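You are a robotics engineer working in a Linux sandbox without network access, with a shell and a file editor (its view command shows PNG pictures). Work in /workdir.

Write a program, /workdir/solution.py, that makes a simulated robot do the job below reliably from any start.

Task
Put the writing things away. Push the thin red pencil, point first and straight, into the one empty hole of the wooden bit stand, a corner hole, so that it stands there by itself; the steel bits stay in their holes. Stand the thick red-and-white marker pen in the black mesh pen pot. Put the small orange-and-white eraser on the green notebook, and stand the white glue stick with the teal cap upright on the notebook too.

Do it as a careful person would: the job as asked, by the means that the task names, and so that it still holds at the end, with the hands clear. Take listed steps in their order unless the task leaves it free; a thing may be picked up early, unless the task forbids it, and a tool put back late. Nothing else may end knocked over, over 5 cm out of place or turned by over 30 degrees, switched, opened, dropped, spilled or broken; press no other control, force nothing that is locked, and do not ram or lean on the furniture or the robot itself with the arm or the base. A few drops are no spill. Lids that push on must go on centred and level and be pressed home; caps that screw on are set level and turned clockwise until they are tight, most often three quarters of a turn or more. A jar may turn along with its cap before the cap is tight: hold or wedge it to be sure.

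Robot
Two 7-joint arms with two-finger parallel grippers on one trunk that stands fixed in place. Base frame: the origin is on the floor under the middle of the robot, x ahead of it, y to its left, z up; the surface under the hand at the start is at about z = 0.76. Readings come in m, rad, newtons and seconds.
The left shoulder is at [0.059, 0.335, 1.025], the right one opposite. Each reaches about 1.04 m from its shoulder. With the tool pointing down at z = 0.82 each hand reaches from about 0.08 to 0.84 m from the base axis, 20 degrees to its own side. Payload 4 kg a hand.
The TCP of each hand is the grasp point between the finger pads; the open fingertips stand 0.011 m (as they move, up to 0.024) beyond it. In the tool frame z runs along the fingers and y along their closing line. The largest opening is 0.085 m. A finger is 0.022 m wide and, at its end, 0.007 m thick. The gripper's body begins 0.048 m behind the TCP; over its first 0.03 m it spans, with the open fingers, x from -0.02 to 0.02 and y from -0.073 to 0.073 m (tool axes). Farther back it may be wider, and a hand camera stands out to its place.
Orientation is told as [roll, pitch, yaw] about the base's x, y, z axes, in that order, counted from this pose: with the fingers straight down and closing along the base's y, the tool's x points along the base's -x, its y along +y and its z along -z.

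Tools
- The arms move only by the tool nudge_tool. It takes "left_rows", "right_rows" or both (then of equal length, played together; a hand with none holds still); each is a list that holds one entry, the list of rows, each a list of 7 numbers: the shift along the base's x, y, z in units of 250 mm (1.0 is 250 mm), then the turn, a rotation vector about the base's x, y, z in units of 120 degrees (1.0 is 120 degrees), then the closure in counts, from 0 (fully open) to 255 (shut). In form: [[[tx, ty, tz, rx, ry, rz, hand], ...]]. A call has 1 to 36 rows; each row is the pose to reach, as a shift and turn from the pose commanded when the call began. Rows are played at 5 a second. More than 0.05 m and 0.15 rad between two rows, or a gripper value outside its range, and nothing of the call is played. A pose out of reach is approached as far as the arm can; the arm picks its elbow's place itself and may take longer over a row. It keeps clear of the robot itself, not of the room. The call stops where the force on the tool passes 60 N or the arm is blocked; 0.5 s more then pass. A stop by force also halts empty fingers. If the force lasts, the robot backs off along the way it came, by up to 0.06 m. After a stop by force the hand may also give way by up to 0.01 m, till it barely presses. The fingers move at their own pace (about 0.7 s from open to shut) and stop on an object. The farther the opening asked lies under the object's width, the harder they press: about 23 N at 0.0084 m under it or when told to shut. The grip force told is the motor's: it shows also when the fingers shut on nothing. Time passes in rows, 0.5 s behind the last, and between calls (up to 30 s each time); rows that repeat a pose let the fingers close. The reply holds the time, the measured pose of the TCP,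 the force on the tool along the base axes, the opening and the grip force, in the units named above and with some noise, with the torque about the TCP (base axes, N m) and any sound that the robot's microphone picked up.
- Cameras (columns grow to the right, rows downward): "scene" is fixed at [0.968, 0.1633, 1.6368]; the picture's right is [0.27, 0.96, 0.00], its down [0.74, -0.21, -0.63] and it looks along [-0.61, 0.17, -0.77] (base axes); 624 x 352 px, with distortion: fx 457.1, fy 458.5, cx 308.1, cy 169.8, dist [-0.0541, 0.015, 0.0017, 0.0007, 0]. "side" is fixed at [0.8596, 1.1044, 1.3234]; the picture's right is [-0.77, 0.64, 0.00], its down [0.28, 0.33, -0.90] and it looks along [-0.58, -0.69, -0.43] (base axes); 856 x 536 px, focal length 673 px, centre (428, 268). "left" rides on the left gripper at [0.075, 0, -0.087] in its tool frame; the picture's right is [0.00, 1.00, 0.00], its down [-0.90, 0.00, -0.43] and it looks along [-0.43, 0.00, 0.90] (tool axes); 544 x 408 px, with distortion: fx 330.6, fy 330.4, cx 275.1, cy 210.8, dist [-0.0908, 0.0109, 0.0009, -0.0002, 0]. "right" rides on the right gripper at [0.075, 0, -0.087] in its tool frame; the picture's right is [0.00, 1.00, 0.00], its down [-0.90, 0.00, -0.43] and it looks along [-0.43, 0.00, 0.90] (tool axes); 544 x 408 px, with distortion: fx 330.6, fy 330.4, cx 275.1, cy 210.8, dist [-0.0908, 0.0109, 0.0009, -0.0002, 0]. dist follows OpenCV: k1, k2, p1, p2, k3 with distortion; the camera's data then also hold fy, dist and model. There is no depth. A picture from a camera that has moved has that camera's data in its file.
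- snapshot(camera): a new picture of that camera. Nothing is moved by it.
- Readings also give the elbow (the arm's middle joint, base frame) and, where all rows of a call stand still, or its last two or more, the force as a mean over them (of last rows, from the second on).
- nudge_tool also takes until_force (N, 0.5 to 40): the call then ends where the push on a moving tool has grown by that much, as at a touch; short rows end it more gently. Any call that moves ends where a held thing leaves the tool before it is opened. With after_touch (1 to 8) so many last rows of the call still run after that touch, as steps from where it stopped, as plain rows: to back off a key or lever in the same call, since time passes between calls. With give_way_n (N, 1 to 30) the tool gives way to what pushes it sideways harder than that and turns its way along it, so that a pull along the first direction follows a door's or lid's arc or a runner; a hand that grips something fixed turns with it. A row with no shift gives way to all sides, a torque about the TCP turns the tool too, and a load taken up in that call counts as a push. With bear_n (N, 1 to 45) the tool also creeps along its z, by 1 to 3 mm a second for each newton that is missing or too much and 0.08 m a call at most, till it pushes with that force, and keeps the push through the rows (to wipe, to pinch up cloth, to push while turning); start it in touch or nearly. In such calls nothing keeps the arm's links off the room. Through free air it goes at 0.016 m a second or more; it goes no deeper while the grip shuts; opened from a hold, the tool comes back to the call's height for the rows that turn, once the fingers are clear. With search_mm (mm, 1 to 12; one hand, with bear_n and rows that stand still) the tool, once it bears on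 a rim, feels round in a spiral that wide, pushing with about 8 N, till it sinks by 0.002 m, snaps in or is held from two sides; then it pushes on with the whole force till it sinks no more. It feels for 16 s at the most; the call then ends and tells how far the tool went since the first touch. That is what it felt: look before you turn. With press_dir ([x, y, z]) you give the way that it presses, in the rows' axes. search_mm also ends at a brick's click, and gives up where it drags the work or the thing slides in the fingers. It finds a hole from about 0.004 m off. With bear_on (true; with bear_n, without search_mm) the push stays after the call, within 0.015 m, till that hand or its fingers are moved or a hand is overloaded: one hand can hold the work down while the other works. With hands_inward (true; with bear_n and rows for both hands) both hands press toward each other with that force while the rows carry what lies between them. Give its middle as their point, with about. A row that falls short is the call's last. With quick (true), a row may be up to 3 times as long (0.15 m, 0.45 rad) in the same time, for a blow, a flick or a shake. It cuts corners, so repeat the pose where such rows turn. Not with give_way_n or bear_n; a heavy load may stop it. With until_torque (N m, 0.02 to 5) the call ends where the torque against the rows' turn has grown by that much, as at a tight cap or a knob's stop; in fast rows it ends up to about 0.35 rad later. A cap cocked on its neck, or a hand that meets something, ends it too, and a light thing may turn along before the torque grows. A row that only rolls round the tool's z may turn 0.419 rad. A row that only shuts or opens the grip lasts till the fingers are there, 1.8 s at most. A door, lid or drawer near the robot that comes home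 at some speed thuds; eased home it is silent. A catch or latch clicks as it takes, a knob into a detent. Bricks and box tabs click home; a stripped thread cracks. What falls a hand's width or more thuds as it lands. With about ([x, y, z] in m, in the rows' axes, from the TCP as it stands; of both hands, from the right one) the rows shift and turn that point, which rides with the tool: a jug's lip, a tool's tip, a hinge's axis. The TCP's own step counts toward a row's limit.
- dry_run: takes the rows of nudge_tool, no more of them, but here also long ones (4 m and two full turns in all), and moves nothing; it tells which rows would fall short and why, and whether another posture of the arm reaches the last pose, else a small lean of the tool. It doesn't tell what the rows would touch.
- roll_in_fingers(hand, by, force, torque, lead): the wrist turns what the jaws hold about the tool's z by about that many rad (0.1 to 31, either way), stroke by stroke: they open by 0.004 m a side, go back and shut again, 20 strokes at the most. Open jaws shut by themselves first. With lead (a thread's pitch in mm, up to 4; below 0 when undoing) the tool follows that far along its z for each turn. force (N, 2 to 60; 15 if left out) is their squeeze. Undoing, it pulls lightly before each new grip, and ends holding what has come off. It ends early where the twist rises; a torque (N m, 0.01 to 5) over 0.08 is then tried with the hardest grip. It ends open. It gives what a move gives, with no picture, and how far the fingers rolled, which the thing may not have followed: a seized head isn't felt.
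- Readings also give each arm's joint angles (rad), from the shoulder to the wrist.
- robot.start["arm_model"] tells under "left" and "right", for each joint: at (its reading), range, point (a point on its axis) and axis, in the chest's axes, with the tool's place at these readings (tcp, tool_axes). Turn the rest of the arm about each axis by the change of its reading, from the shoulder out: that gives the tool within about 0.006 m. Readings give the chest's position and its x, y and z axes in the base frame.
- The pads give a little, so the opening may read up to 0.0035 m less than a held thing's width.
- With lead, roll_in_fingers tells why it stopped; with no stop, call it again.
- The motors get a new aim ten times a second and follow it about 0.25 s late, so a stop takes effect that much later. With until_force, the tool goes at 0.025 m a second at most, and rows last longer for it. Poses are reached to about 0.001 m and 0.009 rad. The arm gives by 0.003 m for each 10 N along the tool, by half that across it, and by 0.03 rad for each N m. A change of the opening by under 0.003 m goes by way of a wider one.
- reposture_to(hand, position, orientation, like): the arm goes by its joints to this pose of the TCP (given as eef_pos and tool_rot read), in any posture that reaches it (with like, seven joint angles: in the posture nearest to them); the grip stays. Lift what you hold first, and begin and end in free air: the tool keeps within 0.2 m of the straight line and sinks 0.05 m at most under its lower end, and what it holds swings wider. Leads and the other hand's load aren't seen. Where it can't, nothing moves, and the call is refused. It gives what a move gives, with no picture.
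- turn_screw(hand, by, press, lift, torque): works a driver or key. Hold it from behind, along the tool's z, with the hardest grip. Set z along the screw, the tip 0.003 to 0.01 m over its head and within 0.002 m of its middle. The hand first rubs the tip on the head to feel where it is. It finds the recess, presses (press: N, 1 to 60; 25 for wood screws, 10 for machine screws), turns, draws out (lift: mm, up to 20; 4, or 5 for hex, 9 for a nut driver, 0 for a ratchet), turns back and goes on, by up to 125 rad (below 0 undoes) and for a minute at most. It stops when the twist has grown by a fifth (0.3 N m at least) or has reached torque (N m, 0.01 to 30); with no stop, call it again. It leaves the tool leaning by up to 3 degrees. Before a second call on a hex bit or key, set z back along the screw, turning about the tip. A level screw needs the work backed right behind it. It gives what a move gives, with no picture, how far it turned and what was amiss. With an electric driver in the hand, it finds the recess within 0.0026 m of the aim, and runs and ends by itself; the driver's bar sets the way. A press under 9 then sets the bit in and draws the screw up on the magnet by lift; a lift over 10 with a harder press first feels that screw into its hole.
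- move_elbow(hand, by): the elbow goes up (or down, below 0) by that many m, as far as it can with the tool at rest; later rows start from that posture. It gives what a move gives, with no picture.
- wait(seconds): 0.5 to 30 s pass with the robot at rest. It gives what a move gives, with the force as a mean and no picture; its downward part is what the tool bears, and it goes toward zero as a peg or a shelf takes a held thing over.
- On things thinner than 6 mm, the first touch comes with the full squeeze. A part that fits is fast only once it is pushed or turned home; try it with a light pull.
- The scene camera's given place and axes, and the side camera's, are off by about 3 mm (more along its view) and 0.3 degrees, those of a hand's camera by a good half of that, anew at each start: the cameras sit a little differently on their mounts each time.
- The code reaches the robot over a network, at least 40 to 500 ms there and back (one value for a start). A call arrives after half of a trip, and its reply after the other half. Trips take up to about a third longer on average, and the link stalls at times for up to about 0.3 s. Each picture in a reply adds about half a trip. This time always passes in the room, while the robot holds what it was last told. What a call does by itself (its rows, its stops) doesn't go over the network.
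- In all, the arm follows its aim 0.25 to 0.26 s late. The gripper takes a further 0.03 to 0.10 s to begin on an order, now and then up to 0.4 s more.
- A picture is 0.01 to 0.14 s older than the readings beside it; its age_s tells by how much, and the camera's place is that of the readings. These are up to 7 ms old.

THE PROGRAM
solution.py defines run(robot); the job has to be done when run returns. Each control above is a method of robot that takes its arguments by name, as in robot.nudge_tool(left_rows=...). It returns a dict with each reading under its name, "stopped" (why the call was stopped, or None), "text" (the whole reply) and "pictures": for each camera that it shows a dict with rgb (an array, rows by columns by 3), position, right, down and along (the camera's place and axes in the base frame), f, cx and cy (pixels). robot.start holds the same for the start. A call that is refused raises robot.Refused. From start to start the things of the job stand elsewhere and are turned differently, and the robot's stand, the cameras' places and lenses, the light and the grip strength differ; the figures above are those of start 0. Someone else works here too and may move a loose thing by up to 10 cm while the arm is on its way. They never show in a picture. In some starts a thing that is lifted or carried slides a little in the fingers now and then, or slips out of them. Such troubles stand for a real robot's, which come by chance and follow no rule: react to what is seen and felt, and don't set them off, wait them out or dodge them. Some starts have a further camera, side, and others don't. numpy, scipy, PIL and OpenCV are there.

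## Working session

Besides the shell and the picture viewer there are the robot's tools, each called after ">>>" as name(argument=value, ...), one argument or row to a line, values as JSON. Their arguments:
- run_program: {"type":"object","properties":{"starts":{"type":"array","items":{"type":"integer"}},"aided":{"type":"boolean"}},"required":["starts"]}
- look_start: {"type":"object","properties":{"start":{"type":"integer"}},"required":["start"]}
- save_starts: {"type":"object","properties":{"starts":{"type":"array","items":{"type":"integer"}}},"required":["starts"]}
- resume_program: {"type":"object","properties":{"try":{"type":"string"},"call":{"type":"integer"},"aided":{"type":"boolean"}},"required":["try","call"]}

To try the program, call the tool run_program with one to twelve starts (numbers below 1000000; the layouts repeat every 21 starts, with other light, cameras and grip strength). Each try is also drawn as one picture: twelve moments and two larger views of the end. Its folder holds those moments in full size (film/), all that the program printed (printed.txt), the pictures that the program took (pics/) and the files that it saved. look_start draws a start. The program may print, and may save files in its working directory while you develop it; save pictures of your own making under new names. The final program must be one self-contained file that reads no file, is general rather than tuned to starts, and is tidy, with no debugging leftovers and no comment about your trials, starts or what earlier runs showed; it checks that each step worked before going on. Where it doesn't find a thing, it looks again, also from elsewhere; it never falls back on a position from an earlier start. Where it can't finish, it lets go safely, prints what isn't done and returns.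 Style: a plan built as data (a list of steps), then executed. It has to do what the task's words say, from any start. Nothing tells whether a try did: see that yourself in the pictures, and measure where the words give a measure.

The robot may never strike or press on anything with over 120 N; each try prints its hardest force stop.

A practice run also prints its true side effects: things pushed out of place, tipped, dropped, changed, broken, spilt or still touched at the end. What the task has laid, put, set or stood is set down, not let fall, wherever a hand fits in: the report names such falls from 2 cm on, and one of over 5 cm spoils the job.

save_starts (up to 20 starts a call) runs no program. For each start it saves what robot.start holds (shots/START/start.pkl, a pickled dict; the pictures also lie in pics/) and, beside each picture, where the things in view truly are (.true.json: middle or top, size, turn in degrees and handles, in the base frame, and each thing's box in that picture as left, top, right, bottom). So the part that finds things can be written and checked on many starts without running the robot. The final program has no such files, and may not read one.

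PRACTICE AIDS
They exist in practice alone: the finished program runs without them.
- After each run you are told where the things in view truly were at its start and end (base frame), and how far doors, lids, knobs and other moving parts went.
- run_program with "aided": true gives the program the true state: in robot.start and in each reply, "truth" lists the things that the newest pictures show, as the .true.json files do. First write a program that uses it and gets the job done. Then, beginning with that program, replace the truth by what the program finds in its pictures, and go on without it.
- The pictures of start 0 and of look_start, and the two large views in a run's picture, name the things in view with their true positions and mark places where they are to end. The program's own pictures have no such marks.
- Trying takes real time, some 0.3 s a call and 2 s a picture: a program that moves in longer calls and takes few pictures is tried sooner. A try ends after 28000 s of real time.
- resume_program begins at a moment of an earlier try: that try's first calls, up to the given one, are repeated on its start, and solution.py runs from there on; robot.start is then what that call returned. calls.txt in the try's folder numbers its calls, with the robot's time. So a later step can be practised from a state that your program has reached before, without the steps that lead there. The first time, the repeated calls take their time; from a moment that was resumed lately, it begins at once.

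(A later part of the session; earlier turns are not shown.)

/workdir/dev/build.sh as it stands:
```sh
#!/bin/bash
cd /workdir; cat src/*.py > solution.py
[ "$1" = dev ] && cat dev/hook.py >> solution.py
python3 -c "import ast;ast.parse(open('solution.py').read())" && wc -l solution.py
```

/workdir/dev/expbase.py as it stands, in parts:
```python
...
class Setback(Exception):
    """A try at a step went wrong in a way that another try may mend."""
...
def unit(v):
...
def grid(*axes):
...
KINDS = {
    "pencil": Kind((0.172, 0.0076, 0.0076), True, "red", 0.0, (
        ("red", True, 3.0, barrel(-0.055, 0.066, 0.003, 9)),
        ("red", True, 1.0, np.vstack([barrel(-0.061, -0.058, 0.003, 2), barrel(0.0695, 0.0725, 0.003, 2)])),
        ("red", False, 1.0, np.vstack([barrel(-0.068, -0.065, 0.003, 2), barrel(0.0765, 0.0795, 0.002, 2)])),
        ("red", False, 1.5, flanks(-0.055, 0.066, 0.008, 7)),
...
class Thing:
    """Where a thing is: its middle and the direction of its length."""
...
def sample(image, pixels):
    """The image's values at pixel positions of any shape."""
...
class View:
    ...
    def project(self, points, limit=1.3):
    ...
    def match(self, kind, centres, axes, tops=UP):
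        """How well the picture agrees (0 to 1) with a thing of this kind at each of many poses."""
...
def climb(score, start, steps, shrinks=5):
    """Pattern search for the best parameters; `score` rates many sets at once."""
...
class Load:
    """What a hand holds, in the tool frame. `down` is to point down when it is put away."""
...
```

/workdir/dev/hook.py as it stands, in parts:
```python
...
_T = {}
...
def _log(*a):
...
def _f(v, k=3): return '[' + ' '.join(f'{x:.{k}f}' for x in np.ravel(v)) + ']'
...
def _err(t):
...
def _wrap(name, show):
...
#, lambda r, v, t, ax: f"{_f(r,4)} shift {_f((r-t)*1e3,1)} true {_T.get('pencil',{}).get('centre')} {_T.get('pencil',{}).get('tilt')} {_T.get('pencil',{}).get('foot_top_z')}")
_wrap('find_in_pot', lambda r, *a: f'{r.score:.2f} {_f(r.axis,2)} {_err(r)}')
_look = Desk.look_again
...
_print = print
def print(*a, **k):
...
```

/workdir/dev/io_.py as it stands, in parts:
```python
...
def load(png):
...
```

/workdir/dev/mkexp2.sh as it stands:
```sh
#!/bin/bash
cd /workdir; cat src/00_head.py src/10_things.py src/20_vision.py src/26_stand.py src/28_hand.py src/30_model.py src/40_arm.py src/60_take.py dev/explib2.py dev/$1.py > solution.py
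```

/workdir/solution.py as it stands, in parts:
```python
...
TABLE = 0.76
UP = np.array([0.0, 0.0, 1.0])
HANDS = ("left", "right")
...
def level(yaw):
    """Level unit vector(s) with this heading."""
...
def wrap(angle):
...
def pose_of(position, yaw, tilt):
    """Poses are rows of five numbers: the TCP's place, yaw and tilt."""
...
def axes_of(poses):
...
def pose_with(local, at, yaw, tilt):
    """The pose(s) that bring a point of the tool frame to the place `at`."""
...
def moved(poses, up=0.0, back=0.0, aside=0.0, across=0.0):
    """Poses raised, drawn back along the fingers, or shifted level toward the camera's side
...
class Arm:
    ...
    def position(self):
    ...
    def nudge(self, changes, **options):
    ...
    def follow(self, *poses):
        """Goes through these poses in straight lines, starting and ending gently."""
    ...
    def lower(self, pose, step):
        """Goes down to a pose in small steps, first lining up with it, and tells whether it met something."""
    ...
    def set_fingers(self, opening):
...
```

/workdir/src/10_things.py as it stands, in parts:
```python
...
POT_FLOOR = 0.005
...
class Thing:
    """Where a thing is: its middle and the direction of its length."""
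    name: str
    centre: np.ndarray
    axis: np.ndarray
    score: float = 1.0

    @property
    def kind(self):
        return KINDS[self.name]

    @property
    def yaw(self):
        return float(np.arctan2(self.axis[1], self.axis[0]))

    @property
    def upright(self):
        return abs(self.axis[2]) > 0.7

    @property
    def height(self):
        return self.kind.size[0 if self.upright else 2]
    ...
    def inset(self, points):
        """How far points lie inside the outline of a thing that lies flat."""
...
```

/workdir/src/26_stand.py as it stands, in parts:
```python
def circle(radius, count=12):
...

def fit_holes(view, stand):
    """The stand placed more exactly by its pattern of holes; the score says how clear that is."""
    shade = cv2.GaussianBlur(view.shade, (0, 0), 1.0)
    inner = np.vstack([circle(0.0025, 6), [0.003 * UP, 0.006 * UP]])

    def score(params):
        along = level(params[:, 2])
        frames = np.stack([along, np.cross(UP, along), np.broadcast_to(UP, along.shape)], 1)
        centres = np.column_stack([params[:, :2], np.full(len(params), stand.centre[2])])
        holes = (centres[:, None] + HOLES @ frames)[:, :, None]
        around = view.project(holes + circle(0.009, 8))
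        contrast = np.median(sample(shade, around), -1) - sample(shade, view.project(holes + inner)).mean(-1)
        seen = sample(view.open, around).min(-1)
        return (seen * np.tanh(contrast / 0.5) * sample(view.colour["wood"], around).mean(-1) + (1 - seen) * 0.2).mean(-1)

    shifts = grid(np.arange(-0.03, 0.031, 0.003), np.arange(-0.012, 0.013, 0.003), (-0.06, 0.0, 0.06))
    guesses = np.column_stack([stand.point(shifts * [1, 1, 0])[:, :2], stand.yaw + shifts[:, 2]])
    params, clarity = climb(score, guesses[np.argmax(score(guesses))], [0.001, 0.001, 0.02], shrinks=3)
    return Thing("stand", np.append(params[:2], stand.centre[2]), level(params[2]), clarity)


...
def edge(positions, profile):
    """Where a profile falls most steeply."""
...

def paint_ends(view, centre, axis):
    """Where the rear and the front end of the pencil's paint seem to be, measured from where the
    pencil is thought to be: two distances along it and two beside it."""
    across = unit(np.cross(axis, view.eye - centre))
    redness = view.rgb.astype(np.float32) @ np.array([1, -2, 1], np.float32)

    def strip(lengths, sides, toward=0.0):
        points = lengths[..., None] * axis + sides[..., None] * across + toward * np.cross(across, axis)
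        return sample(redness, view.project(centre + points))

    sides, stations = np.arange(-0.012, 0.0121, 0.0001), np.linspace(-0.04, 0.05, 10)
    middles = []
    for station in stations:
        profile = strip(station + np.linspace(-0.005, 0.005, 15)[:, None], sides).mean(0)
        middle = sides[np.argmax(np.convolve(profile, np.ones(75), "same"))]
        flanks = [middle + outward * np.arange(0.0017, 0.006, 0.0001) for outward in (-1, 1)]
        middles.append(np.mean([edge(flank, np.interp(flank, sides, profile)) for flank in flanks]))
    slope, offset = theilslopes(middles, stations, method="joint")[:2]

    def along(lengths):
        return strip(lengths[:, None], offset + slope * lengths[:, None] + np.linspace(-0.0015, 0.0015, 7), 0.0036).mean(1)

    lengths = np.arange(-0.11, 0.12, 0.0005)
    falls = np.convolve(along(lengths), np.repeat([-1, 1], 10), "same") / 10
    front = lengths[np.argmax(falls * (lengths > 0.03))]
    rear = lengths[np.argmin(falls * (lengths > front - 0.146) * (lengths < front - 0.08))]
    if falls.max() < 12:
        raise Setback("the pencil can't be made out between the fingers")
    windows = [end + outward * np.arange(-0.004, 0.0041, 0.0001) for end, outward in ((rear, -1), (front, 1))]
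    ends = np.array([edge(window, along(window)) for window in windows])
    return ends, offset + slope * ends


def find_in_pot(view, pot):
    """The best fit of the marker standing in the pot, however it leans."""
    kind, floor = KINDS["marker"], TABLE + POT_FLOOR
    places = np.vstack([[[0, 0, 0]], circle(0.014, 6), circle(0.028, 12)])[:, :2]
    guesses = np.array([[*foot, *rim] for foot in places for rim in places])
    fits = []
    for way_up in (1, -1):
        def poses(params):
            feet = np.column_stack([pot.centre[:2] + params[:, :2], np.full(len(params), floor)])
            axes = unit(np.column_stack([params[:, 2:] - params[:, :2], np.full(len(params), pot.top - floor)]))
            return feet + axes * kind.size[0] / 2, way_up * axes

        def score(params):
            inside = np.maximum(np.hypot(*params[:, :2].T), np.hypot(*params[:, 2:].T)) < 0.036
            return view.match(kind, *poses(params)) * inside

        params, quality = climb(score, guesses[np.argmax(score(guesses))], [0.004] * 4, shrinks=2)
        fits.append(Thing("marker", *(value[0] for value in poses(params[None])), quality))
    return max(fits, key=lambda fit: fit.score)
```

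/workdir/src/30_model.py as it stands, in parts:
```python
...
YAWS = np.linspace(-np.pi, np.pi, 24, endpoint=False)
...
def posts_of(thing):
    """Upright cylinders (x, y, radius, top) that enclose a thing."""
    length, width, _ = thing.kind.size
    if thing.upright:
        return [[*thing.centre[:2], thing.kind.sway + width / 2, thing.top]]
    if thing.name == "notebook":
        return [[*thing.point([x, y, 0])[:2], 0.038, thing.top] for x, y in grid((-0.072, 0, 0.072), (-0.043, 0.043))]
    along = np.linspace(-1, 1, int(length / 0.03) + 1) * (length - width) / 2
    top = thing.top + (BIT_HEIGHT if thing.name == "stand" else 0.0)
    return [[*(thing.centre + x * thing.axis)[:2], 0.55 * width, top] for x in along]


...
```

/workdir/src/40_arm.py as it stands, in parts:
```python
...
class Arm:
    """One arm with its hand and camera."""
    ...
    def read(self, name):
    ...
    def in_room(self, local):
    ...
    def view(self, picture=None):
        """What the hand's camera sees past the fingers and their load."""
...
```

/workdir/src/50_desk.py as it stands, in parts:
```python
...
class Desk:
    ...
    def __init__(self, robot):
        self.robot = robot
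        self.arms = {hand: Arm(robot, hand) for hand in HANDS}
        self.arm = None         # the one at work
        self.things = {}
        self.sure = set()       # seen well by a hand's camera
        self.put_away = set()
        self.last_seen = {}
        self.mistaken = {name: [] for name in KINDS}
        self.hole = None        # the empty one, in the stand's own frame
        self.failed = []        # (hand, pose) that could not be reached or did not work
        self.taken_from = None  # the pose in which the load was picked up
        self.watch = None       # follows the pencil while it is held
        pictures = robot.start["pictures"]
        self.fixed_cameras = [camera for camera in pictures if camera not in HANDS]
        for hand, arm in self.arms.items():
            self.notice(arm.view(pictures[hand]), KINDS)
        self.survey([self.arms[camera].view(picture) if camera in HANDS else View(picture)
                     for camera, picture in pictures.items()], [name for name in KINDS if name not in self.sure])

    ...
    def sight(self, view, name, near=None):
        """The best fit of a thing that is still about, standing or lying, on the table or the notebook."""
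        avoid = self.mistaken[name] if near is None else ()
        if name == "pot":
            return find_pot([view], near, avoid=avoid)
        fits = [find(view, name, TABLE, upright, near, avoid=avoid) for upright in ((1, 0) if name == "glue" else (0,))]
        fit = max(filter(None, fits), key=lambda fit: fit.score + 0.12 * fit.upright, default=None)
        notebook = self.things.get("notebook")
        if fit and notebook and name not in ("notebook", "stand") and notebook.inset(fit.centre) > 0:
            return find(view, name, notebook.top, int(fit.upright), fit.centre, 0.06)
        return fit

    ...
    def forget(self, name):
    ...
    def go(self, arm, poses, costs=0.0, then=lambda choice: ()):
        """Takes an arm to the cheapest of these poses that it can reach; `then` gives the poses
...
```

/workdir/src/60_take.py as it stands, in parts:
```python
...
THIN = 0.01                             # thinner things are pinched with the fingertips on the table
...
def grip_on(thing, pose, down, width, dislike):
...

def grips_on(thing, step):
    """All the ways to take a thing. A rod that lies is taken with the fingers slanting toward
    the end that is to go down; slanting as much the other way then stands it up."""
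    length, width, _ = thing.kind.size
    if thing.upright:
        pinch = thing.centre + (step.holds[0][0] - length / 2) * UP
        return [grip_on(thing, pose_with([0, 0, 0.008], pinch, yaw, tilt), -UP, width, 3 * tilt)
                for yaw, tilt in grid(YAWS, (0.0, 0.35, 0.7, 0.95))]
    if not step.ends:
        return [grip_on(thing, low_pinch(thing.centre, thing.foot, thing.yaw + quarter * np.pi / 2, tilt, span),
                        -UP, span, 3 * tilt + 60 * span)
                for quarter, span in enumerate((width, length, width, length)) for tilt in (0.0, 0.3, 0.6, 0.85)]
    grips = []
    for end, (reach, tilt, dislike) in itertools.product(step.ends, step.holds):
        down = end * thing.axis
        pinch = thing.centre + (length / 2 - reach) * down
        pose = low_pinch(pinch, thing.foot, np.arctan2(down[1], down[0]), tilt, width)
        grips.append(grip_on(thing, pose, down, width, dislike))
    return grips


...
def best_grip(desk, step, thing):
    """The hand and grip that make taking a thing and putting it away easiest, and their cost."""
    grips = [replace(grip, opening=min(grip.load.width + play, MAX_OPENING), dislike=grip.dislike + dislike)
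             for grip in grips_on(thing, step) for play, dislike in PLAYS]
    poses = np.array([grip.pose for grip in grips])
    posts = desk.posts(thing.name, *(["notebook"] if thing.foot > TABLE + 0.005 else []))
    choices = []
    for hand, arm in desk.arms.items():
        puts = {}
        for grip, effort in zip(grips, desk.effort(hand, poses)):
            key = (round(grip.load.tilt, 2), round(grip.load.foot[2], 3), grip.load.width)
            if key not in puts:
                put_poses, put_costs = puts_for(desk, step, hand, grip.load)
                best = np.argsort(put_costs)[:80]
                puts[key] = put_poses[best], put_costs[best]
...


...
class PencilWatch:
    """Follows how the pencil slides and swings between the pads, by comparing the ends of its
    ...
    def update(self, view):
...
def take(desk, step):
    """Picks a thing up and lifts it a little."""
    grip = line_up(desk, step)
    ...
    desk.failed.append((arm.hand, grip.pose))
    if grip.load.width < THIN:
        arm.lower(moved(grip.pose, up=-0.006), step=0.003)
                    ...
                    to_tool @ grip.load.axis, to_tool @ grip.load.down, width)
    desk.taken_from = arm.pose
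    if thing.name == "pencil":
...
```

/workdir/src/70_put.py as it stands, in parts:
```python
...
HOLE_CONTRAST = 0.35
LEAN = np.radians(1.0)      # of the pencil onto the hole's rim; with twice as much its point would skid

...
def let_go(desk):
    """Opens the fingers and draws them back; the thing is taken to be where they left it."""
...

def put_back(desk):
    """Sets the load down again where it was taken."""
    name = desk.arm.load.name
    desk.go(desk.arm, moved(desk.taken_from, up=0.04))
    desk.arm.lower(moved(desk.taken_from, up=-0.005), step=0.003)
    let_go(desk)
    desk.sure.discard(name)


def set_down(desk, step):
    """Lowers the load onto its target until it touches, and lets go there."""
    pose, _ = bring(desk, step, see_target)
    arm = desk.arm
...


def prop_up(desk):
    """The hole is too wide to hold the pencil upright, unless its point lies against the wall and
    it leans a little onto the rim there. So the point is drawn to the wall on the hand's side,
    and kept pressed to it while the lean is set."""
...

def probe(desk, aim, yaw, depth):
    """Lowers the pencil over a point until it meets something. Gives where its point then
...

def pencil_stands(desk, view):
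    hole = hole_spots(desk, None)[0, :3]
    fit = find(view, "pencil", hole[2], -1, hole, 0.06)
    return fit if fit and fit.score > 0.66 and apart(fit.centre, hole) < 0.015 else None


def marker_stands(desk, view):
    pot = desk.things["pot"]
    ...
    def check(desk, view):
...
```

View /workdir/view/s.png

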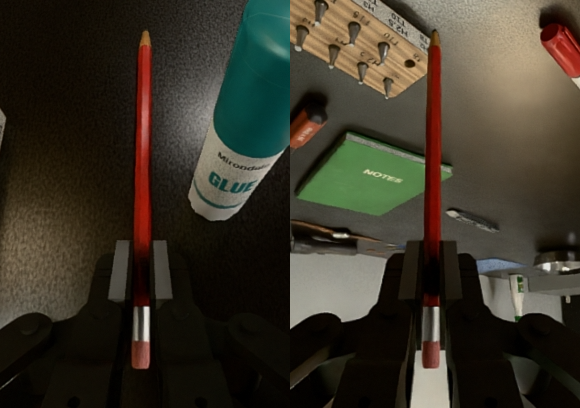

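```bash
cd /workdir && python3 - <<'E'
p='src/26_stand.py'; s=open(p).read()
a=s.index('def paint_ends('); b=s.index('def find_in_pot(')
s=s[:a]+'''def paint_ends(view, centre, axis):
    """Where the rear and the front end of the pencil's paint seem to be, measured from where the
    pencil is thought to be: two distances along it and two beside it."""
    across = unit(np.cross(axis, view.eye - centre))
    redness, paint_not_metal = (view.rgb.astype(np.float32) @ np.float32(mix) for mix in ([1, -2, 1], [1, -3, 0]))

    def strip(image, lengths, sides, toward=0.0):
        points = lengths[..., None] * axis + sides[..., None] * across + toward * np.cross(across, axis)
        return sample(image, view.project(centre + points))

    sides, stations = np.arange(-0.012, 0.0121, 0.0001), np.linspace(-0.04, 0.05, 10)
    middles = []
    for station in stations:
        profile = strip(redness, station + np.linspace(-0.005, 0.005, 15)[:, None], sides).mean(0)
        middle = sides[np.argmax(np.convolve(profile, np.ones(75), "same"))]
        flanks = [middle + outward * np.arange(0.0017, 0.006, 0.0001) for outward in (-1, 1)]
        middles.append(np.mean([edge(flank, np.interp(flank, sides, profile)) for flank in flanks]))
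    slope, offset = theilslopes(middles, stations, method="joint")[:2]

    def end_of(image, inner, outer):
        def profile(lengths):
            spine = offset + slope * lengths[:, None] + np.linspace(-0.0015, 0.0015, 7)
            return strip(image, lengths[:, None], spine, 0.0036).mean(1)

        outward = np.sign(outer - inner)
        lengths = np.arange(inner, outer, 0.0005 * outward)
        falls = np.convolve(profile(lengths), np.repeat([-0.1, 0.1], 10), "valid")
        if falls.max() < 12:
            raise Setback("the pencil can't be made out between the fingers")
        window = lengths[np.argmax(falls) + 10] + outward * np.arange(-0.004, 0.0041, 0.0001)
        return edge(window, profile(window))

    front = end_of(redness, 0.025, 0.12)
    ends = np.array([end_of(paint_not_metal, front - 0.105, front - 0.16), front])
    return ends, offset + slope * ends


def find_standing(view, name, foot, play, slopes, ways_up):
    """The best fit of a rod whose foot is within `play` of a place; `slopes` are the leans to try."""
    kind, scores = KINDS[name], []
    feet = np.vstack([[[0, 0, 0]], circle(0.4 * play, 6), circle(0.8 * play, 12)] if play > 0.01 else [[[0, 0, 0]]])
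    guesses = np.array([[*place[:2], *slope] for place in feet for slope in slopes])
    for way_up in ways_up:
        def poses(params):
            axes = unit(np.column_stack([params[:, 2:], np.ones(len(params))]))
            return foot + params[:, :2] @ np.eye(2, 3) + axes * kind.size[0] / 2, way_up * axes

        def score(params):
            return view.match(kind, *poses(params)) * (np.hypot(*params[:, :2].T) < play)

        steps = kind.size[1] * np.array([0.22, 0.22, 2.0, 2.0])
        params, quality = climb(score, guesses[np.argmax(score(guesses))], steps, shrinks=3)
        scores.append(Thing(name, *(value[0] for value in poses(params[None])), quality))
    return max(scores, key=lambda fit: fit.score)


def slopes_within(most, step):
    slopes = grid(*[np.arange(-most, most + step / 2, step)] * 2)
    return slopes[np.hypot(*slopes.T) <= most]


'''+s[b:]
open(p,'w').write(s)
E
dev/build.sh; cat > dev/evalw.py <<'E'
import pickle,glob,sys,cv2,numpy as np
sys.path.insert(0,'/workdir'); import solution as S
def view_of(v):
    p=dict(v['picture']); p['rgb']=cv2.imdecode(p['rgb'],1); return p
def arm_of(v):
    a=S.Arm.__new__(S.Arm); a.hand=v['camera']; a.reading=v['reading']; a.load=v['load'] and S.Load(**v['load']); return a
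if __name__=='__main__':
  for d in sorted(glob.glob('/workdir/runs/025*')+glob.glob('/workdir/runs/018*')):
    w=None; out=''; n=0
    for f in sorted(glob.glob(d+'/v*.pkl')):
        v=pickle.load(open(f,'rb'))
        if not v['load'] or v['camera'] not in ('left','right') or v['load']['name']!='pencil': w=None; continue
        a=arm_of(v); view=a.view(view_of(v))
        if w is None: w=a.load; out+=' |'; n=0
        n+=1
        if n>4: continue
        try: e=S.paint_ends(view,a.in_room(w.centre),a.axes@w.axis)[0]*1e3; out+=f' {e[0]:.1f}/{e[1]-e[0]:.1f}'
        except S.Setback: out+=' X'
    print(d[-11:],out)
E
python3 dev/evalw.py
```

```text
1532 solution.py
/018_start0  | -62.6/136.9 -62.3/137.8 -62.3/137.5 -62.2/138.1
/018_start1  | -62.7/137.5 | -64.0/137.4 -63.6/138.6 -64.2/139.1 -64.0/139.7
018_start14  | -62.6/132.4 -84.9/154.5 -85.0/155.9 -85.0/156.1
018_start27  | -61.5/133.3 -61.3/133.9 -61.6/134.2 -61.6/134.9
018_start30  | -61.8/135.6 -61.5/135.7 -61.8/135.8 -62.1/136.1
018_start33  | -62.9/137.0 -62.3/137.1 -62.0/137.6 -61.9/138.0
/025_start0  | -62.6/137.0 -62.2/137.5 -62.2/137.9 -62.3/138.4
/025_start1  | -63.4/137.6 | -62.2/135.9 -61.7/136.1 -61.9/136.9 -61.6/137.4
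025_start10  | -63.3/137.9 -62.7/137.0 -63.0/137.9 -57.4/139.1
025_start14  | -62.4/132.7 -84.0/154.6 -84.5/154.7 -84.5/148.7
/025_start2  | -62.5/136.6 -62.5/137.3 -62.6/137.5 -62.8/138.1
025_start27  | -61.5/133.3 | -61.4/133.5 -61.1/131.9 -61.1/131.6 -61.3/132.0
/025_start3  | -62.0/135.1 -61.9/134.5 -62.0/135.7 -62.1/135.7
025_start30  | -62.0/135.2 -62.0/135.1 -62.0/137.0 -62.1/139.3
025_start33  | -62.8/136.7 -62.6/137.4 -62.3/137.8 -62.1/138.3
/025_start5  | -62.0/135.9 -61.5/135.9 -61.6/135.9 -61.3/136.1
```

```bash
cd /workdir && python3 - <<'E'
def sub(p, old, new, n=1):
    s=open(p).read(); assert s.count(old)>=1, (p, old); open(p,'w').write(s.replace(old,new) if n==0 else s.replace(old,new,n))
def between(p, a, b, new):
    s=open(p).read(); i=s.index(a); j=s.index(b,i) if b else len(s); open(p,'w').write(s[:i]+new+s[j:])
sub('src/26_stand.py','front - 0.105, front - 0.16)','front - 0.105, front - 0.152)')
between('src/26_stand.py','def find_standing(',None,'''def find_standing(view, name, foot, play, lean, ways_up):
    """The best fit of a rod whose foot is within `play` of a place and whose slope is at most `lean`."""
    kind, fits = KINDS[name], []
    feet, slopes = disc(play, 0.014), disc(lean, 0.7 * kind.size[1] / kind.size[0])
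    guesses = np.array([[*place, *slope] for place in feet for slope in slopes])
    for way_up in ways_up:
        def poses(params):
            axes = unit(np.column_stack([params[:, 2:], np.ones(len(params))]))
            return foot + params[:, :2] @ np.eye(2, 3) + axes * kind.size[0] / 2, way_up * axes

        def score(params):
            allowed = (np.hypot(*params[:, :2].T) <= play) & (np.hypot(*params[:, 2:].T) <= lean)
            return view.match(kind, *poses(params)) * allowed

        steps = kind.size[1] * np.array([0.22, 0.22, 2.0, 2.0])
        params, quality = climb(score, guesses[np.argmax(score(guesses))], steps, shrinks=3)
        fits.append(Thing(name, *(value[0] for value in poses(params[None])), quality))
    return max(fits, key=lambda fit: fit.score)


def find_in_pot(view, pot):
    return find_standing(view, "marker", np.append(pot.centre[:2], TABLE + POT_FLOOR), 0.036, 0.7, (1, -1))


def find_in_hole(view, floor):
    return find_standing(view, "pencil", floor, 0.007, 0.55, (-1,))
''')
sub('src/26_stand.py','def fit_holes(','''def disc(radius, step):
    """Points of a square grid within a circle."""
    points = step * grid(*[np.arange(-int(radius / step), int(radius / step) + 1)] * 2)
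    return points[np.hypot(*points.T) <= radius]


def fit_holes(''')
sub('src/30_model.py','return [[*thing.centre[:2], thing.kind.sway + width / 2, thing.top]]',
 'return [[*thing.centre[:2], thing.kind.sway + (width + length * thing.slope) / 2, thing.top]]')
sub('src/10_things.py','''    @property
    def height(self):''','''    @property
    def slope(self):
        """The sine of its lean, if it is upright."""
        return float(np.hypot(*self.axis[:2]))

    @property
    def height(self):''')
sub('src/50_desk.py','''        fit = max(filter(None, fits), key=lambda fit: fit.score + 0.12 * fit.upright, default=None)
''','''        if name == "pencil" and self.pencil_floor is not None:
            fits.append(find_in_hole(view, self.pencil_floor))
        fit = max(filter(None, fits), key=lambda fit: fit.score + 0.12 * fit.upright, default=None)
''')
sub('src/50_desk.py','if fit and notebook and name not in ("notebook", "stand") and notebook.inset(fit.centre) > 0:','if fit and notebook and name not in ("notebook", "stand") and fit.foot < TABLE + 0.001 < TABLE + notebook.inset(fit.centre):')
sub('src/50_desk.py','if fit and notebook and name not in ("notebook", "stand") and fit.foot < TABLE + 0.001 < TABLE + notebook.inset(fit.centre):','on_table = fit and fit.foot < TABLE + 0.001 and name not in ("notebook", "stand")\n        if on_table and notebook and notebook.inset(fit.centre) > 0:')
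sub('src/50_desk.py','''        self.taken_from = None  # the pose in which the load was picked up
''','''        self.taken_with = None  # the grip in which the load was picked up from where it lay
        self.pencil_floor = None    # where the pencil's point was left in the hole
''')
sub('src/60_take.py','''    if thing.upright:
        pinch''','''    if thing.upright and step.target == "stand":
        pinch = thing.centre + (length / 2 - step.holds[0][0]) * thing.axis
        poses = [pose_with([-0.007, 0, 0.02], pinch, yaw, slant - np.arctan2(-thing.axis[2], level(yaw) @ thing.axis))
                 for yaw in thing.yaw + YAWS for slant in (0.61, 0.785, 0.96)]
        return [grip_on(thing, pose, thing.axis, width, 0.0) for pose in poses if abs(thing.axis @ axes_of(pose)[:, 1]) < 0.06]
    if thing.upright:
        pinch''')
sub('src/60_take.py','''    for hand, arm in desk.arms.items():
        puts = {}''','''    for hand in [desk.taken_with.hand] if in_hole(thing) else HANDS:
        arm, puts = desk.arms[hand], {}''')
sub('src/60_take.py','if thing.upright and step.target == "stand":','if in_hole(thing):')
sub('src/60_take.py','def grips_on(','''def in_hole(thing):
    return thing.name == "pencil" and thing.upright


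def grips_on(''')
sub('src/60_take.py','if grip.load.width < THIN:','if grip.load.width < THIN and not thing.upright:')
between('src/60_take.py','    desk.taken_from = arm.pose',None,'''    if in_hole(thing):
        arm.follow(moved(arm.pose, up=0.04))
        put_back(desk)
        return take(desk, step)
    desk.taken_with = replace(grip, pose=arm.pose)
    if thing.name == "pencil":
        desk.watch = None
        desk.watch = PencilWatch(arm)
    arm.follow(moved(arm.pose, up=0.04))
''')
between('src/70_put.py','def put_back(','def set_down(','''def put_back(desk):
    """Sets the load down again where and as it lay."""
    arm, first = desk.arm, desk.taken_with
    name = arm.load.name
    pose = pose_of(first.pose[:3], first.pose[3], first.pose[4] + arm.load.tilt - first.load.tilt)
    desk.go(arm, moved(pose, up=0.04))
    arm.lower(moved(pose, up=-0.015), step=0.003)
    let_go(desk)
    desk.sure.discard(name)


''')
between('src/70_put.py','def prop_up(','def probe(','''def pencil_lean(desk):
    """Looks at the held pencil and gives its lean as a level vector."""
    arm = desk.arm
    desk.watch.update(arm.view())
    return -(arm.axes @ arm.load.down) * [1, 1, 0]


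def prop_up(desk):
    """The hole is too wide to hold the pencil upright, unless its point lies against the wall and
    it leans a little onto the rim there. So the point is drawn to the wall on the hand's side,
    and on in short steps until the drag has given the pencil that lean."""
    arm = desk.arm
    near, floor = level(arm.pose[3]), arm.position[2]
    arm.edge(0.002 * UP)
    start = -0.3 * LEAN * near
    for _ in range(3):
        for _ in range(3):
            miss = start - pencil_lean(desk)
            if np.linalg.norm(miss) < 0.3 * LEAN:
                break
            arm.edge(np.zeros(3), np.cross(UP, miss), about=arm.in_room(arm.load.foot))
        for step in range(6):
            sink = np.clip(arm.position[2] - floor - 0.0005, 0.0, 0.0006)
            arm.edge((0.001 if step else 0.002) * near - sink * UP)
            lean = pencil_lean(desk)
            if lean @ near > LEAN and step:
                break
        miss = 1.2 * LEAN * near - lean
        if abs(miss @ near) < 0.7 * LEAN and np.linalg.norm(np.cross(miss, near)) < 0.5 * LEAN:
            break
        start = start + 0.7 * miss
    arm.set_fingers(arm.load.width + 0.005)


''')
sub('src/70_put.py','LEAN = np.radians(1.0) ','LEAN = np.radians(0.8) ')
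sub('src/70_put.py','''            prop_up(desk)
''','''            prop_up(desk)
            desk.pencil_floor = desk.arm.in_room(desk.arm.load.foot)
''')
between('src/70_put.py','def pencil_stands(','def marker_stands(','''def pencil_stands(desk, view):
    fit = find_in_hole(view, desk.pencil_floor)
    return fit if fit.score > 0.66 and fit.slope < 0.12 else None


''')
sub('dev/hook.py',"_wrap('find_in_pot'","_wrap('find_in_hole', lambda r, *a: f'{r.score:.2f} lean {_f(-r.axis[:2],3)} {_err(r)}')\n_wrap('find_in_pot'")
E
cat > dev/hook_pencil.py <<'E'

# ---- repeated releases
_LIMIT = 330
_su = prop_up; _res = []
def _off(near): d = (np.array(_T['pencil']['centre']) - _T['hole']['top']) * 1e3; return f"({d@near:.0f},{d@np.cross(UP, near):.0f})"
def _dir(near): return f"d{np.degrees(wrap(np.radians(_T['pencil']['yaw'] + 180) - np.arctan2(near[1], near[0]))):.0f}"
_pl = pencil_lean
def pencil_lean(desk):
    l = _pl(desk); near = level(desk.arm.pose[3]); _res.append(f"{np.degrees(l@near):.1f}/{np.degrees(l@np.cross(UP,near)):.1f}"); return l
def prop_up(desk):
    arm = desk.arm; near = level(arm.pose[3]); _res.clear(); _su(desk); held = _off(near) + _dir(near)
    arm.nudge(np.zeros((2, 6))); arm.view(); desk.note = f"n{len(_res)} {' '.join(_res[-3:])} {held} open {_off(near)}{_dir(near)}"; desk.near = near
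    _log('PROP', *_res)
def confirm(desk, step):
    fit = step.check(desk, desk.arm.view()); d = np.linalg.norm(np.array(_T['pencil']['centre'][:2]) - _T['hole']['top'][:2])
    print(desk.note, 'end', _off(desk.near), 'OK' if d < 0.007 else 'FELL', '' if bool(fit) == (d < 0.007) else 'MISJUDGED')
    desk.forget('pencil'); desk.failed.clear(); return False
del PLAN[1:]
TRIES = 8
def print(*a, **k):
    if "isn't where" in str(a[0]): return
    _print(*a, **k)
    if 'file' not in k: _log('>>>', *a)
E
dev/build.sh dev && python3 dev/evalw.py | grep 14; cat dev/hook_pencil.py >> solution.py
```

```text
1663 solution.py
018_start14  | -62.6/132.4 -62.5/132.1 -62.6/133.4 -62.7/133.9
025_start14  | -62.4/132.7 -61.7/132.3 -62.1/132.3 -84.5/148.7
```

>>> run_program(
  starts=[3,10,33],
  aided=true,
)

```text
start 3: the program ran to its end; ended at 120 s after 62 calls; force stops 0; side effects: none; picture: runs/028_start3/film.png
truly, at the start (base frame, m): pencil middle [0.58, -0.014, 0.764], turned -135.0 degrees; stand hole for the size eight star bit top [0.697, -0.021, 0.77], turned -135.0 degrees; marker pen middle [0.721, 0.127, 0.769], turned -135.0 degrees; pen pot middle [0.354, -0.182, 0.809], turned 43.0 degrees; eraser middle [0.873, 0.152, 0.766], turned -66.0 degrees; notebook middle [0.964, -0.115, 0.766], turned -150.0 degrees; glue stick middle [0.535, -0.183, 0.808], turned -143.0 degrees; size twenty star bit middle [0.646, -0.071, 0.783], turned -45.0 degrees; small cross bit middle [0.629, -0.088, 0.783], turned -45.0 degrees; size fifteen star bit middle [0.663, -0.054, 0.783], turned -45.0 degrees; bit stand middle [0.672, -0.064, 0.769], turned -135.0 degrees; four millimetre hex bit middle [0.664, -0.09, 0.783], turned -45.0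 degrees; three millimetre hex bit middle [0.681, -0.073, 0.783], turned -45.0 degrees; narrow flat bit middle [0.647, -0.107, 0.783], turned -45.0 degrees; two and a half millimetre hex bit middle [0.698, -0.056, 0.783], turned -45.0 degrees
truly, at the end (base frame, m): pencil middle [0.69, -0.021, 0.856], turned 9.0 degrees; stand hole for the size eight star bit top [0.696, -0.02, 0.77], turned -135.0 degrees; marker pen middle [0.721, 0.127, 0.769], turned -135.0 degrees; pen pot middle [0.354, -0.182, 0.809], turned 43.0 degrees; eraser middle [0.873, 0.152, 0.766], turned -66.0 degrees; notebook middle [0.964, -0.115, 0.766], turned -150.0 degrees; glue stick middle [0.535, -0.183, 0.808], turned -143.0 degrees
n6 -0.5/0.2 0.5/0.4 1.0/0.0 (3,1)d11 open (6,1)d9 end (6,1) OK 
  the left arm finds no way there
  the left arm finds no way there
  the left arm finds no way there
  the left arm finds no way there
  the left arm finds no way there
  the left arm finds no way there
  the left arm finds no way there
NOT DONE: push the pencil into the empty hole of the bit stand

start 10: the program ran to its end; ended at 331 s after 383 calls; force stops 0; side effects: none; picture: runs/028_start10/film.png
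truly, at the start (base frame, m): pencil middle [0.52, -0.15, 0.764], turned -90.0 degrees; stand hole for the size eight star bit top [0.607, -0.072, 0.77], turned -90.0 degrees; marker pen middle [0.52, 0.05, 0.769], turned -90.0 degrees; pen pot middle [0.476, -0.353, 0.809], turned -156.0 degrees; eraser middle [0.654, 0.412, 0.766], turned 15.0 degrees; notebook middle [0.797, 0.076, 0.766], turned 80.0 degrees; glue stick middle [0.519, -0.44, 0.808], turned 6.0 degrees; small cross bit middle [0.607, -0.168, 0.783], turned 0.0 degrees; size twenty star bit middle [0.607, -0.144, 0.783], turned 0.0 degrees; size fifteen star bit middle [0.607, -0.12, 0.783], turned 0.0 degrees; size ten star bit middle [0.607, -0.096, 0.783], turned 0.0 degrees; four millimetre hex bit middle [0.633, -0.144, 0.783], turned 0.0 degrees; narrow flat bit middle [0.633, -0.168, 0.783], turned 0.0 degrees; three millimetre hex bit middle [0.633, -0.12, 0.783], turned 0.0 degrees; bit stand middle [0.62, -0.12, 0.769], turned -90.0 degrees; two and a half millimetre hex bit middle [0.633, -0.096, 0.783], turned 0.0 degrees
truly, at the end (base frame, m): pencil middle [0.527, -0.129, 0.764], turned 55.0 degrees; stand hole for the size eight star bit top [0.604, -0.074, 0.77], turned -89.0 degrees; marker pen middle [0.52, 0.05, 0.769], turned -90.0 degrees; pen pot middle [0.476, -0.353, 0.809], turned -156.0 degrees; eraser middle [0.654, 0.412, 0.766], turned 15.0 degrees; notebook middle [0.797, 0.076, 0.766], turned 80.0 degrees; glue stick middle [0.519, -0.44, 0.808], turned 6.0 degrees; small cross bit middle [0.607, -0.17, 0.783], turned 4.0 degrees; size twenty star bit middle [0.606, -0.146, 0.783], turned 5.0 degrees; size fifteen star bit middle [0.605, -0.122, 0.783],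 turned 5.0 degrees; size ten star bit middle [0.605, -0.098, 0.783], turned 6.0 degrees; bit stand middle [0.618, -0.121, 0.769], turned -89.0 degrees; narrow flat bit middle [0.633, -0.169, 0.783], turned 6.0 degrees; four millimetre hex bit middle [0.632, -0.145, 0.783], turned 5.0 degrees; three millimetre hex bit middle [0.631, -0.121, 0.783], turned 6.0 degrees; two and a half millimetre hex bit middle [0.631, -0.097, 0.783], turned 6.0 degrees
n7 0.6/0.2 0.5/0.1 0.9/0.0 (3,-0)d-5 open (7,-1)d-16 end (95,-13) FELL 
n5 0.1/-0.1 0.7/-0.0 0.9/0.2 (3,1)d10 open (2,-0)d-12 end (2,-0) OK 
  the pencil doesn't stay where it was seen
  the pencil doesn't stay where it was seen
  the pencil doesn't stay where it was seen
  the pencil doesn't stay where it was seen
  the pencil doesn't stay where it was seen
ABORT

start 33: the program ran to its end; ended at 331 s after 230 calls; force stops 0; side effects: none; picture: runs/028_start33/film.png
truly, at the start (base frame, m): pencil middle [0.32, 0.45, 0.764], turned -90.0 degrees; stand hole for the size eight star bit top [0.407, 0.528, 0.77], turned -90.0 degrees; marker pen middle [0.32, 0.65, 0.769], turned -90.0 degrees; pen pot middle [0.33, 0.221, 0.809], turned 152.0 degrees; eraser middle [0.355, 0.925, 0.766], turned -94.0 degrees; notebook middle [0.676, 0.694, 0.766], turned 113.0 degrees; glue stick middle [0.441, 0.154, 0.808], turned 51.0 degrees; small cross bit middle [0.407, 0.432, 0.783], turned 0.0 degrees; size twenty star bit middle [0.407, 0.456, 0.783], turned 0.0 degrees; size fifteen star bit middle [0.407, 0.48, 0.783], turned 0.0 degrees; size ten star bit middle [0.407, 0.504, 0.783], turned 0.0 degrees; four millimetre hex bit middle [0.433, 0.456, 0.783], turned 0.0 degrees; narrow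 flat bit middle [0.433, 0.432, 0.783], turned 0.0 degrees; three millimetre hex bit middle [0.433, 0.48, 0.783], turned 0.0 degrees; two and a half millimetre hex bit middle [0.433, 0.504, 0.783], turned 0.0 degrees; bit stand middle [0.42, 0.48, 0.769], turned -90.0 degrees
truly, at the end (base frame, m): pencil middle [0.404, 0.533, 0.856], turned -77.0 degrees; stand hole for the size eight star bit top [0.405, 0.53, 0.77], turned -89.0 degrees; marker pen middle [0.32, 0.65, 0.769], turned -90.0 degrees; pen pot middle [0.33, 0.221, 0.809], turned 152.0 degrees; eraser middle [0.355, 0.925, 0.766], turned -94.0 degrees; notebook middle [0.676, 0.694, 0.766], turned 113.0 degrees; glue stick middle [0.441, 0.154, 0.808], turned 51.0 degrees; two millimetre hex bit middle [0.431, 0.53, 0.783], turned 1.0 degrees; size ten star bit middle [0.405, 0.505, 0.783], turned 1.0 degrees; two and a half millimetre hex bit middle [0.431, 0.506, 0.783], turned 1.0 degrees; size fifteen star bit middle [0.406, 0.481, 0.783], turned 1.0 degrees; three millimetre hex bit middle [0.432, 0.482, 0.783], turned 1.0 degrees; bit stand middle [0.419, 0.482, 0.769], turned -89.0 degrees; size twenty star bit middle [0.406, 0.457, 0.783], turned 1.0 degrees; four millimetre hex bit middle [0.432, 0.458, 0.783], turned 1.0 degrees; small cross bit middle [0.406, 0.433, 0.783], turned 1.0 degrees
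n17 0.5/-0.1 0.6/-0.2 1.3/-0.1 (3,0)d-1 open (3,0)d-1 end (3,0) OK 
  the pencil doesn't meet the stand where it should
n17 -0.2/0.4 0.5/0.2 1.1/0.4 (2,-1)d20 open (2,-1)d19 end (2,-1) OK 
ABORT
```

```bash
cd /workdir; grep -h "^PROP" runs/028*/log.txt; echo; awk '/>>> n6/{f=1} f' runs/028_start3/log.txt | grep -v "^#.* snap" | cut -c1-230 | head -16; echo; awk '/>>> n5/{f=1} f' runs/028_start10/log.txt | grep -v "^#.* snap" | cut -c1-170 | head -34
```

```text
PROP -0.1/0.2 -0.2/0.2 0.3/0.1 0.0/0.1 0.6/0.2 0.5/0.1 0.9/0.0
PROP -0.1/-0.6 -0.1/-0.1 0.1/-0.1 0.7/-0.0 0.9/0.2
PROP 0.0/0.1 -0.5/0.0 -0.4/-0.0 -0.5/0.2 0.5/0.4 1.0/0.0
PROP -0.2/0.7 0.2/0.1 -0.3/0.1 -0.3/0.1 0.1/-0.2 0.5/-0.7 1.1/-0.9 1.1/-1.0 -0.2/0.9 -0.2/1.0 -0.3/0.2 1.2/0.5 1.2/0.5 -0.7/0.2 0.5/-0.1 0.6/-0.2 1.3/-0.1
PROP -0.0/0.0 0.2/-0.1 0.5/-0.4 1.0/-0.5 1.0/-0.4 -0.4/0.5 -0.2/0.5 0.2/0.4 0.8/0.5 1.7/0.5 1.8/0.6 -0.7/-0.5 -0.3/0.4 -0.8/0.2 -0.2/0.4 0.5/0.2 1.1/0.4

>>> n6 -0.5/0.2 0.5/0.4 1.0/0.0 (3,1)d11 open (6,1)d9 end (6,1) OK 
    find_in_hole 0.74 lean [-0.046 -0.003] err [1 5 -3] cpu 0.0
    find_in_hole 0.92 lean [-0.183 -0.444] err [-11 -46 -13] cpu 0.0
    see pencil 0.92 [0.679 -0.067] up err [-11 -46 -13]
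    best_grip left [0.68 -0.07 0.89 1.18 -0.46] w0.0076 cost 117.4 cpu 0.0
    best_route to [0.69 -0.03 1.08 7.46 -0.20] cost 259.9 cpu 0.2
    best_route to [0.69 -0.03 1.08 7.46 -0.20] cost 259.9 cpu 0.2
    best_route to [0.69 -0.03 1.08 7.46 -0.20] cost 259.9 cpu 0.2
#47 t83.1 nudge l n10 p[0.5388 0.1559 1.1795] y-180 t-45 w0.0336 f[0.3 0.3 -0.5] q[-0.0 1.7 0.6 0.8 2.3]
#48 t90.8 repos l n0 p[0.4600 0.3302 1.1793] y0 t0 w0.0336 f[0.4 0.8 0.2] q[-0.0 1.2 0.0 1.7 0.0]
    best_route to [0.68 -0.07 1.09 1.18 0.00] cost 269.0 cpu 0.2
    best_route to [0.69 -0.03 1.08 1.18 -0.20] cost 255.9 cpu 0.2
>>>   the left arm finds no way there
    best_grip left [0.68 -0.07 0.89 1.18 -0.28] w0.0076 cost 120.6 cpu 0.0
    best_route to [0.64 -0.17 1.06 1.18 0.45] cost 311.7 cpu 0.2
    best_route to [0.66 -0.12 1.08 1.18 0.20] cost 286.4 cpu 0.2

>>> n5 0.1/-0.1 0.7/-0.0 0.9/0.2 (3,1)d10 open (2,-0)d-12 end (2,-0) OK 
    find_in_hole 0.76 lean [0.139 -0.177] err [8 -11 -4] cpu 0.0
    find_in_hole 0.93 lean [0.012 0.057] err [3 -3 -2] cpu 0.0
    see pencil 0.93 [0.606 -0.075] up err [3 -3 -2]
    best_grip right [0.60 -0.06 0.90 -4.13 -0.65] w0.0076 cost 0.1 cpu 0.1
    best_route to [0.58 -0.04 1.09 2.15 -0.20] cost 1.6 cpu 0.2
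#87 t113.2 nudge r n8 p[0.5843 -0.0396 1.0919] y123 t-12 w0.0342 f[-0.6 0.4 -0.6] q[-0.3 0.6 0.4 1.8 1.5]
    find_in_hole 0.65 lean [-0.004 0.027] err [-1 -0 -2] cpu 0.0
    LOST pencil 0.65 shows 1.00 err [-1 -0 -2]
    find_in_hole 0.73 lean [0.011 -0.011] err [2 1 -2] cpu 0.0
    find_in_hole 0.91 lean [0.012 0.053] err [3 -2 -2] cpu 0.0
    see pencil 0.91 [0.606 -0.074] up err [3 -2 -2]
    best_grip right [0.60 -0.06 0.90 -4.15 -0.65] w0.0076 cost 0.1 cpu 0.1
    best_route to [0.58 -0.04 1.09 2.14 -0.20] cost 0.6 cpu 0.2
#92 t116.6 nudge r n4 p[0.5837 -0.0404 1.0932] y122 t-12 w0.0342 f[-0.1 0.2 0.4] q[-0.3 0.6 0.4 1.8 1.5]
    find_in_hole 0.67 lean [0.004 0.035] err [-1 -0 -2] cpu 0.0
    LOST pencil 0.67 shows 1.00 err [-1 -0 -2]
    find_in_hole 0.72 lean [0.015 -0.015] err [0 4 -2] cpu 0.0
    find_in_hole 0.92 lean [0.012 0.053] err [3 -2 -2] cpu 0.0
    see pencil 0.92 [0.606 -0.074] up err [3 -2 -2]
    best_grip right [0.60 -0.06 0.90 -4.15 -0.65] w0.0076 cost 0.1 cpu 0.1
    best_route to [0.58 -0.04 1.09 2.14 -0.20] cost 0.6 cpu 0.2
#97 t120.1 nudge r n4 p[0.5843 -0.0415 1.0930] y122 t-12 w0.0342 f[0.1 0.2 -0.1] q[-0.3 0.6 0.4 1.8 1.5]
    find_in_hole 0.67 lean [-0.008 0.020] err [-1 0 -2] cpu 0.0
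    LOST pencil 0.67 shows 1.00 err [-1 0 -2]
    find_in_hole 0.73 lean [0.139 -0.180] err [8 -11 -4] cpu 0.0
    find_in_hole 0.93 lean [0.012 0.053] err [3 -2 -2] cpu 0.0
    see pencil 0.93 [0.606 -0.074] up err [3 -2 -2]
    best_grip right [0.60 -0.06 0.90 -4.15 -0.65] w0.0076 cost 0.1 cpu 0.1
    best_route to [0.58 -0.04 1.09 2.14 -0.20] cost 0.6 cpu 0.2
#102 t123.6 nudge r n4 p[0.5850 -0.0382 1.0948] y123 t-12 w0.0342 f[0.4 0.9 0.6] q[-0.3 0.5 0.4 1.8 1.5]
    find_in_hole 0.68 lean [-0.042 0.050] err [1 -2 -2] cpu 0.0
    LOST pencil 0.68 shows 1.00 err [1 -2 -2]
    find_in_hole 0.75 lean [0.008 -0.015] err [0 4 -2] cpu 0.0
```

```bash
cd /workdir && cat > dev/prop.py <<'E'
import re,sys,numpy as np
for d in sys.argv[1:]:
    L=open(f'/workdir/runs/{d}/log.txt').read().split('\n')
    for i,l in enumerate(L):
        if not l.startswith('PROP'): continue
        j=max(k for k in range(i) if ' uf ' in L[k]); p0=None; out=[]
        for m in L[j:i]:
            g=re.search(r'p\[(.*?)\] y(-?\d+) t(-?\d+) w([\d.]+) f\[(.*?)\]',m)
            if g:
                p=np.array(g[1].split(),float)*1e3; y=np.radians(float(g[2])); n=np.array([np.cos(y),np.sin(y),0]); s=np.cross([0,0,1],n)
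                if p0 is None: p0=p
                out.append(f"\n  tcp {(p-p0)@n:5.1f} {(p-p0)@s:5.1f} {p[2]-p0[2]:5.1f} w{float(g[4])*1e3:.1f} fz{g[5].split()[2]}")
            g=re.search(r'WATCH lean \[(.*?)\] tip \[(.*?)\].*hole \[(.*?)\]',m)
            if g:
                l2=np.array(g[1].split()+['0'],float); t=np.array(g[2].split(),float)*1e3; h=np.array(g[3].split(','),float)*1e3
                if len(out)==1: t0,h0=t,h
                out.append(f" | lean {l2@n:5.2f} {l2@s:5.2f} tip {(t-t0)@n:5.1f} {(t-t0)@s:5.1f} {t[2]-t0[2]:5.1f} hole {(h-h0)@n:.0f}")
        print(d,''.join(out))
E
python3 dev/prop.py 028_start3 028_start10
```

```text
028_start3 
  tcp   0.0   0.0   0.0 w6.9 fz0.4 | lean  0.29  0.08 tip   0.0   0.0   0.0 hole 0
  tcp  -0.2   0.0   0.9 w6.9 fz-0.1 | lean  0.05  0.11 tip   0.3  -0.1   0.9 hole 0
  tcp  -1.2  -1.0   1.3 w6.9 fz-0.8 | lean -0.54  0.02 tip   0.6  -0.6   0.9 hole 0
  tcp  -0.2  -0.5   1.6 w6.9 fz0.4 | lean -0.36 -0.01 tip   1.3  -0.2   1.3 hole 0
  tcp   0.8  -0.4   1.3 w6.9 fz0.9 | lean -0.49  0.16 tip   2.5  -0.5   1.1 hole 1
  tcp   2.6   0.1   0.6 w6.9 fz1.2 | lean  0.54  0.45 tip   2.1  -0.5   0.2 hole 1
  tcp   4.1  -0.8   0.7 w6.9 fz-0.2 | lean  1.03  0.04 tip   2.6  -0.7   0.3 hole 1
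  tcp   4.1  -0.5   0.5 w12.8 fz-0.6
  tcp   4.0  -0.4   0.6 w12.8 fz-0.2
028_start10 
  tcp   0.0   0.0   0.0 w6.4 fz0.4 | lean -0.09  0.19 tip   0.0   0.0   0.0 hole 0
  tcp   0.3   0.8   1.8 w6.4 fz-0.8 | lean -0.14  0.16 tip   0.4   1.1   1.9 hole 0
  tcp   1.7   0.4   1.1 w6.4 fz0.7 | lean -0.18  0.21 tip   1.8   0.0   1.3 hole 0
  tcp   3.6  -0.5   1.1 w6.4 fz1.3 | lean  0.26  0.06 tip   2.8  -0.1   1.3 hole 1
  tcp   3.3  -0.3   0.1 w6.4 fz1.2 | lean  0.00  0.07 tip   3.0  -0.1   0.2 hole 1
  tcp   4.7   0.3   0.2 w6.4 fz-0.1 | lean  0.58  0.21 tip   3.2  -0.1   0.3 hole 1
  tcp   5.2   0.1   0.3 w6.4 fz-0.3 | lean  0.50  0.12 tip   3.8  -0.0   0.5 hole 3
  tcp   6.9  -0.5   0.5 w6.4 fz0.1 | lean  0.93  0.03 tip   4.6  -0.2   0.7 hole 3
  tcp   6.9  -0.4   0.3 w10.8 fz-0.1
  tcp   6.9  -0.5   0.5 w10.8 fz-0.5
028_start10 
  tcp   0.0   0.0   0.0 w7.5 fz0.8 | lean -0.30 -0.56 tip   0.0   0.0   0.0 hole 0
  tcp   1.1   0.5   2.1 w7.5 fz0.8 | lean -0.10 -0.63 tip   0.7   1.0   2.1 hole 0
  tcp   0.2   2.8   2.1 w7.5 fz-1.1 | lean -0.12 -0.08 tip  -0.2   1.6   2.1 hole 0
  tcp   2.1   2.4   1.4 w7.5 fz0.4 | lean  0.12 -0.08 tip   1.2   1.3   1.8 hole 0
  tcp   2.9   2.2   0.5 w7.5 fz-0.2 | lean  0.67 -0.00 tip   0.8   1.2   0.4 hole 0
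  tcp   3.9   3.1   0.7 w6.9 fz0.6 | lean  0.89  0.20 tip   1.3   1.3   0.7 hole 0
  tcp   3.9   2.6   0.8 w11.8 fz0.6
  tcp   3.9   2.6   0.7 w11.8 fz-0.1
```

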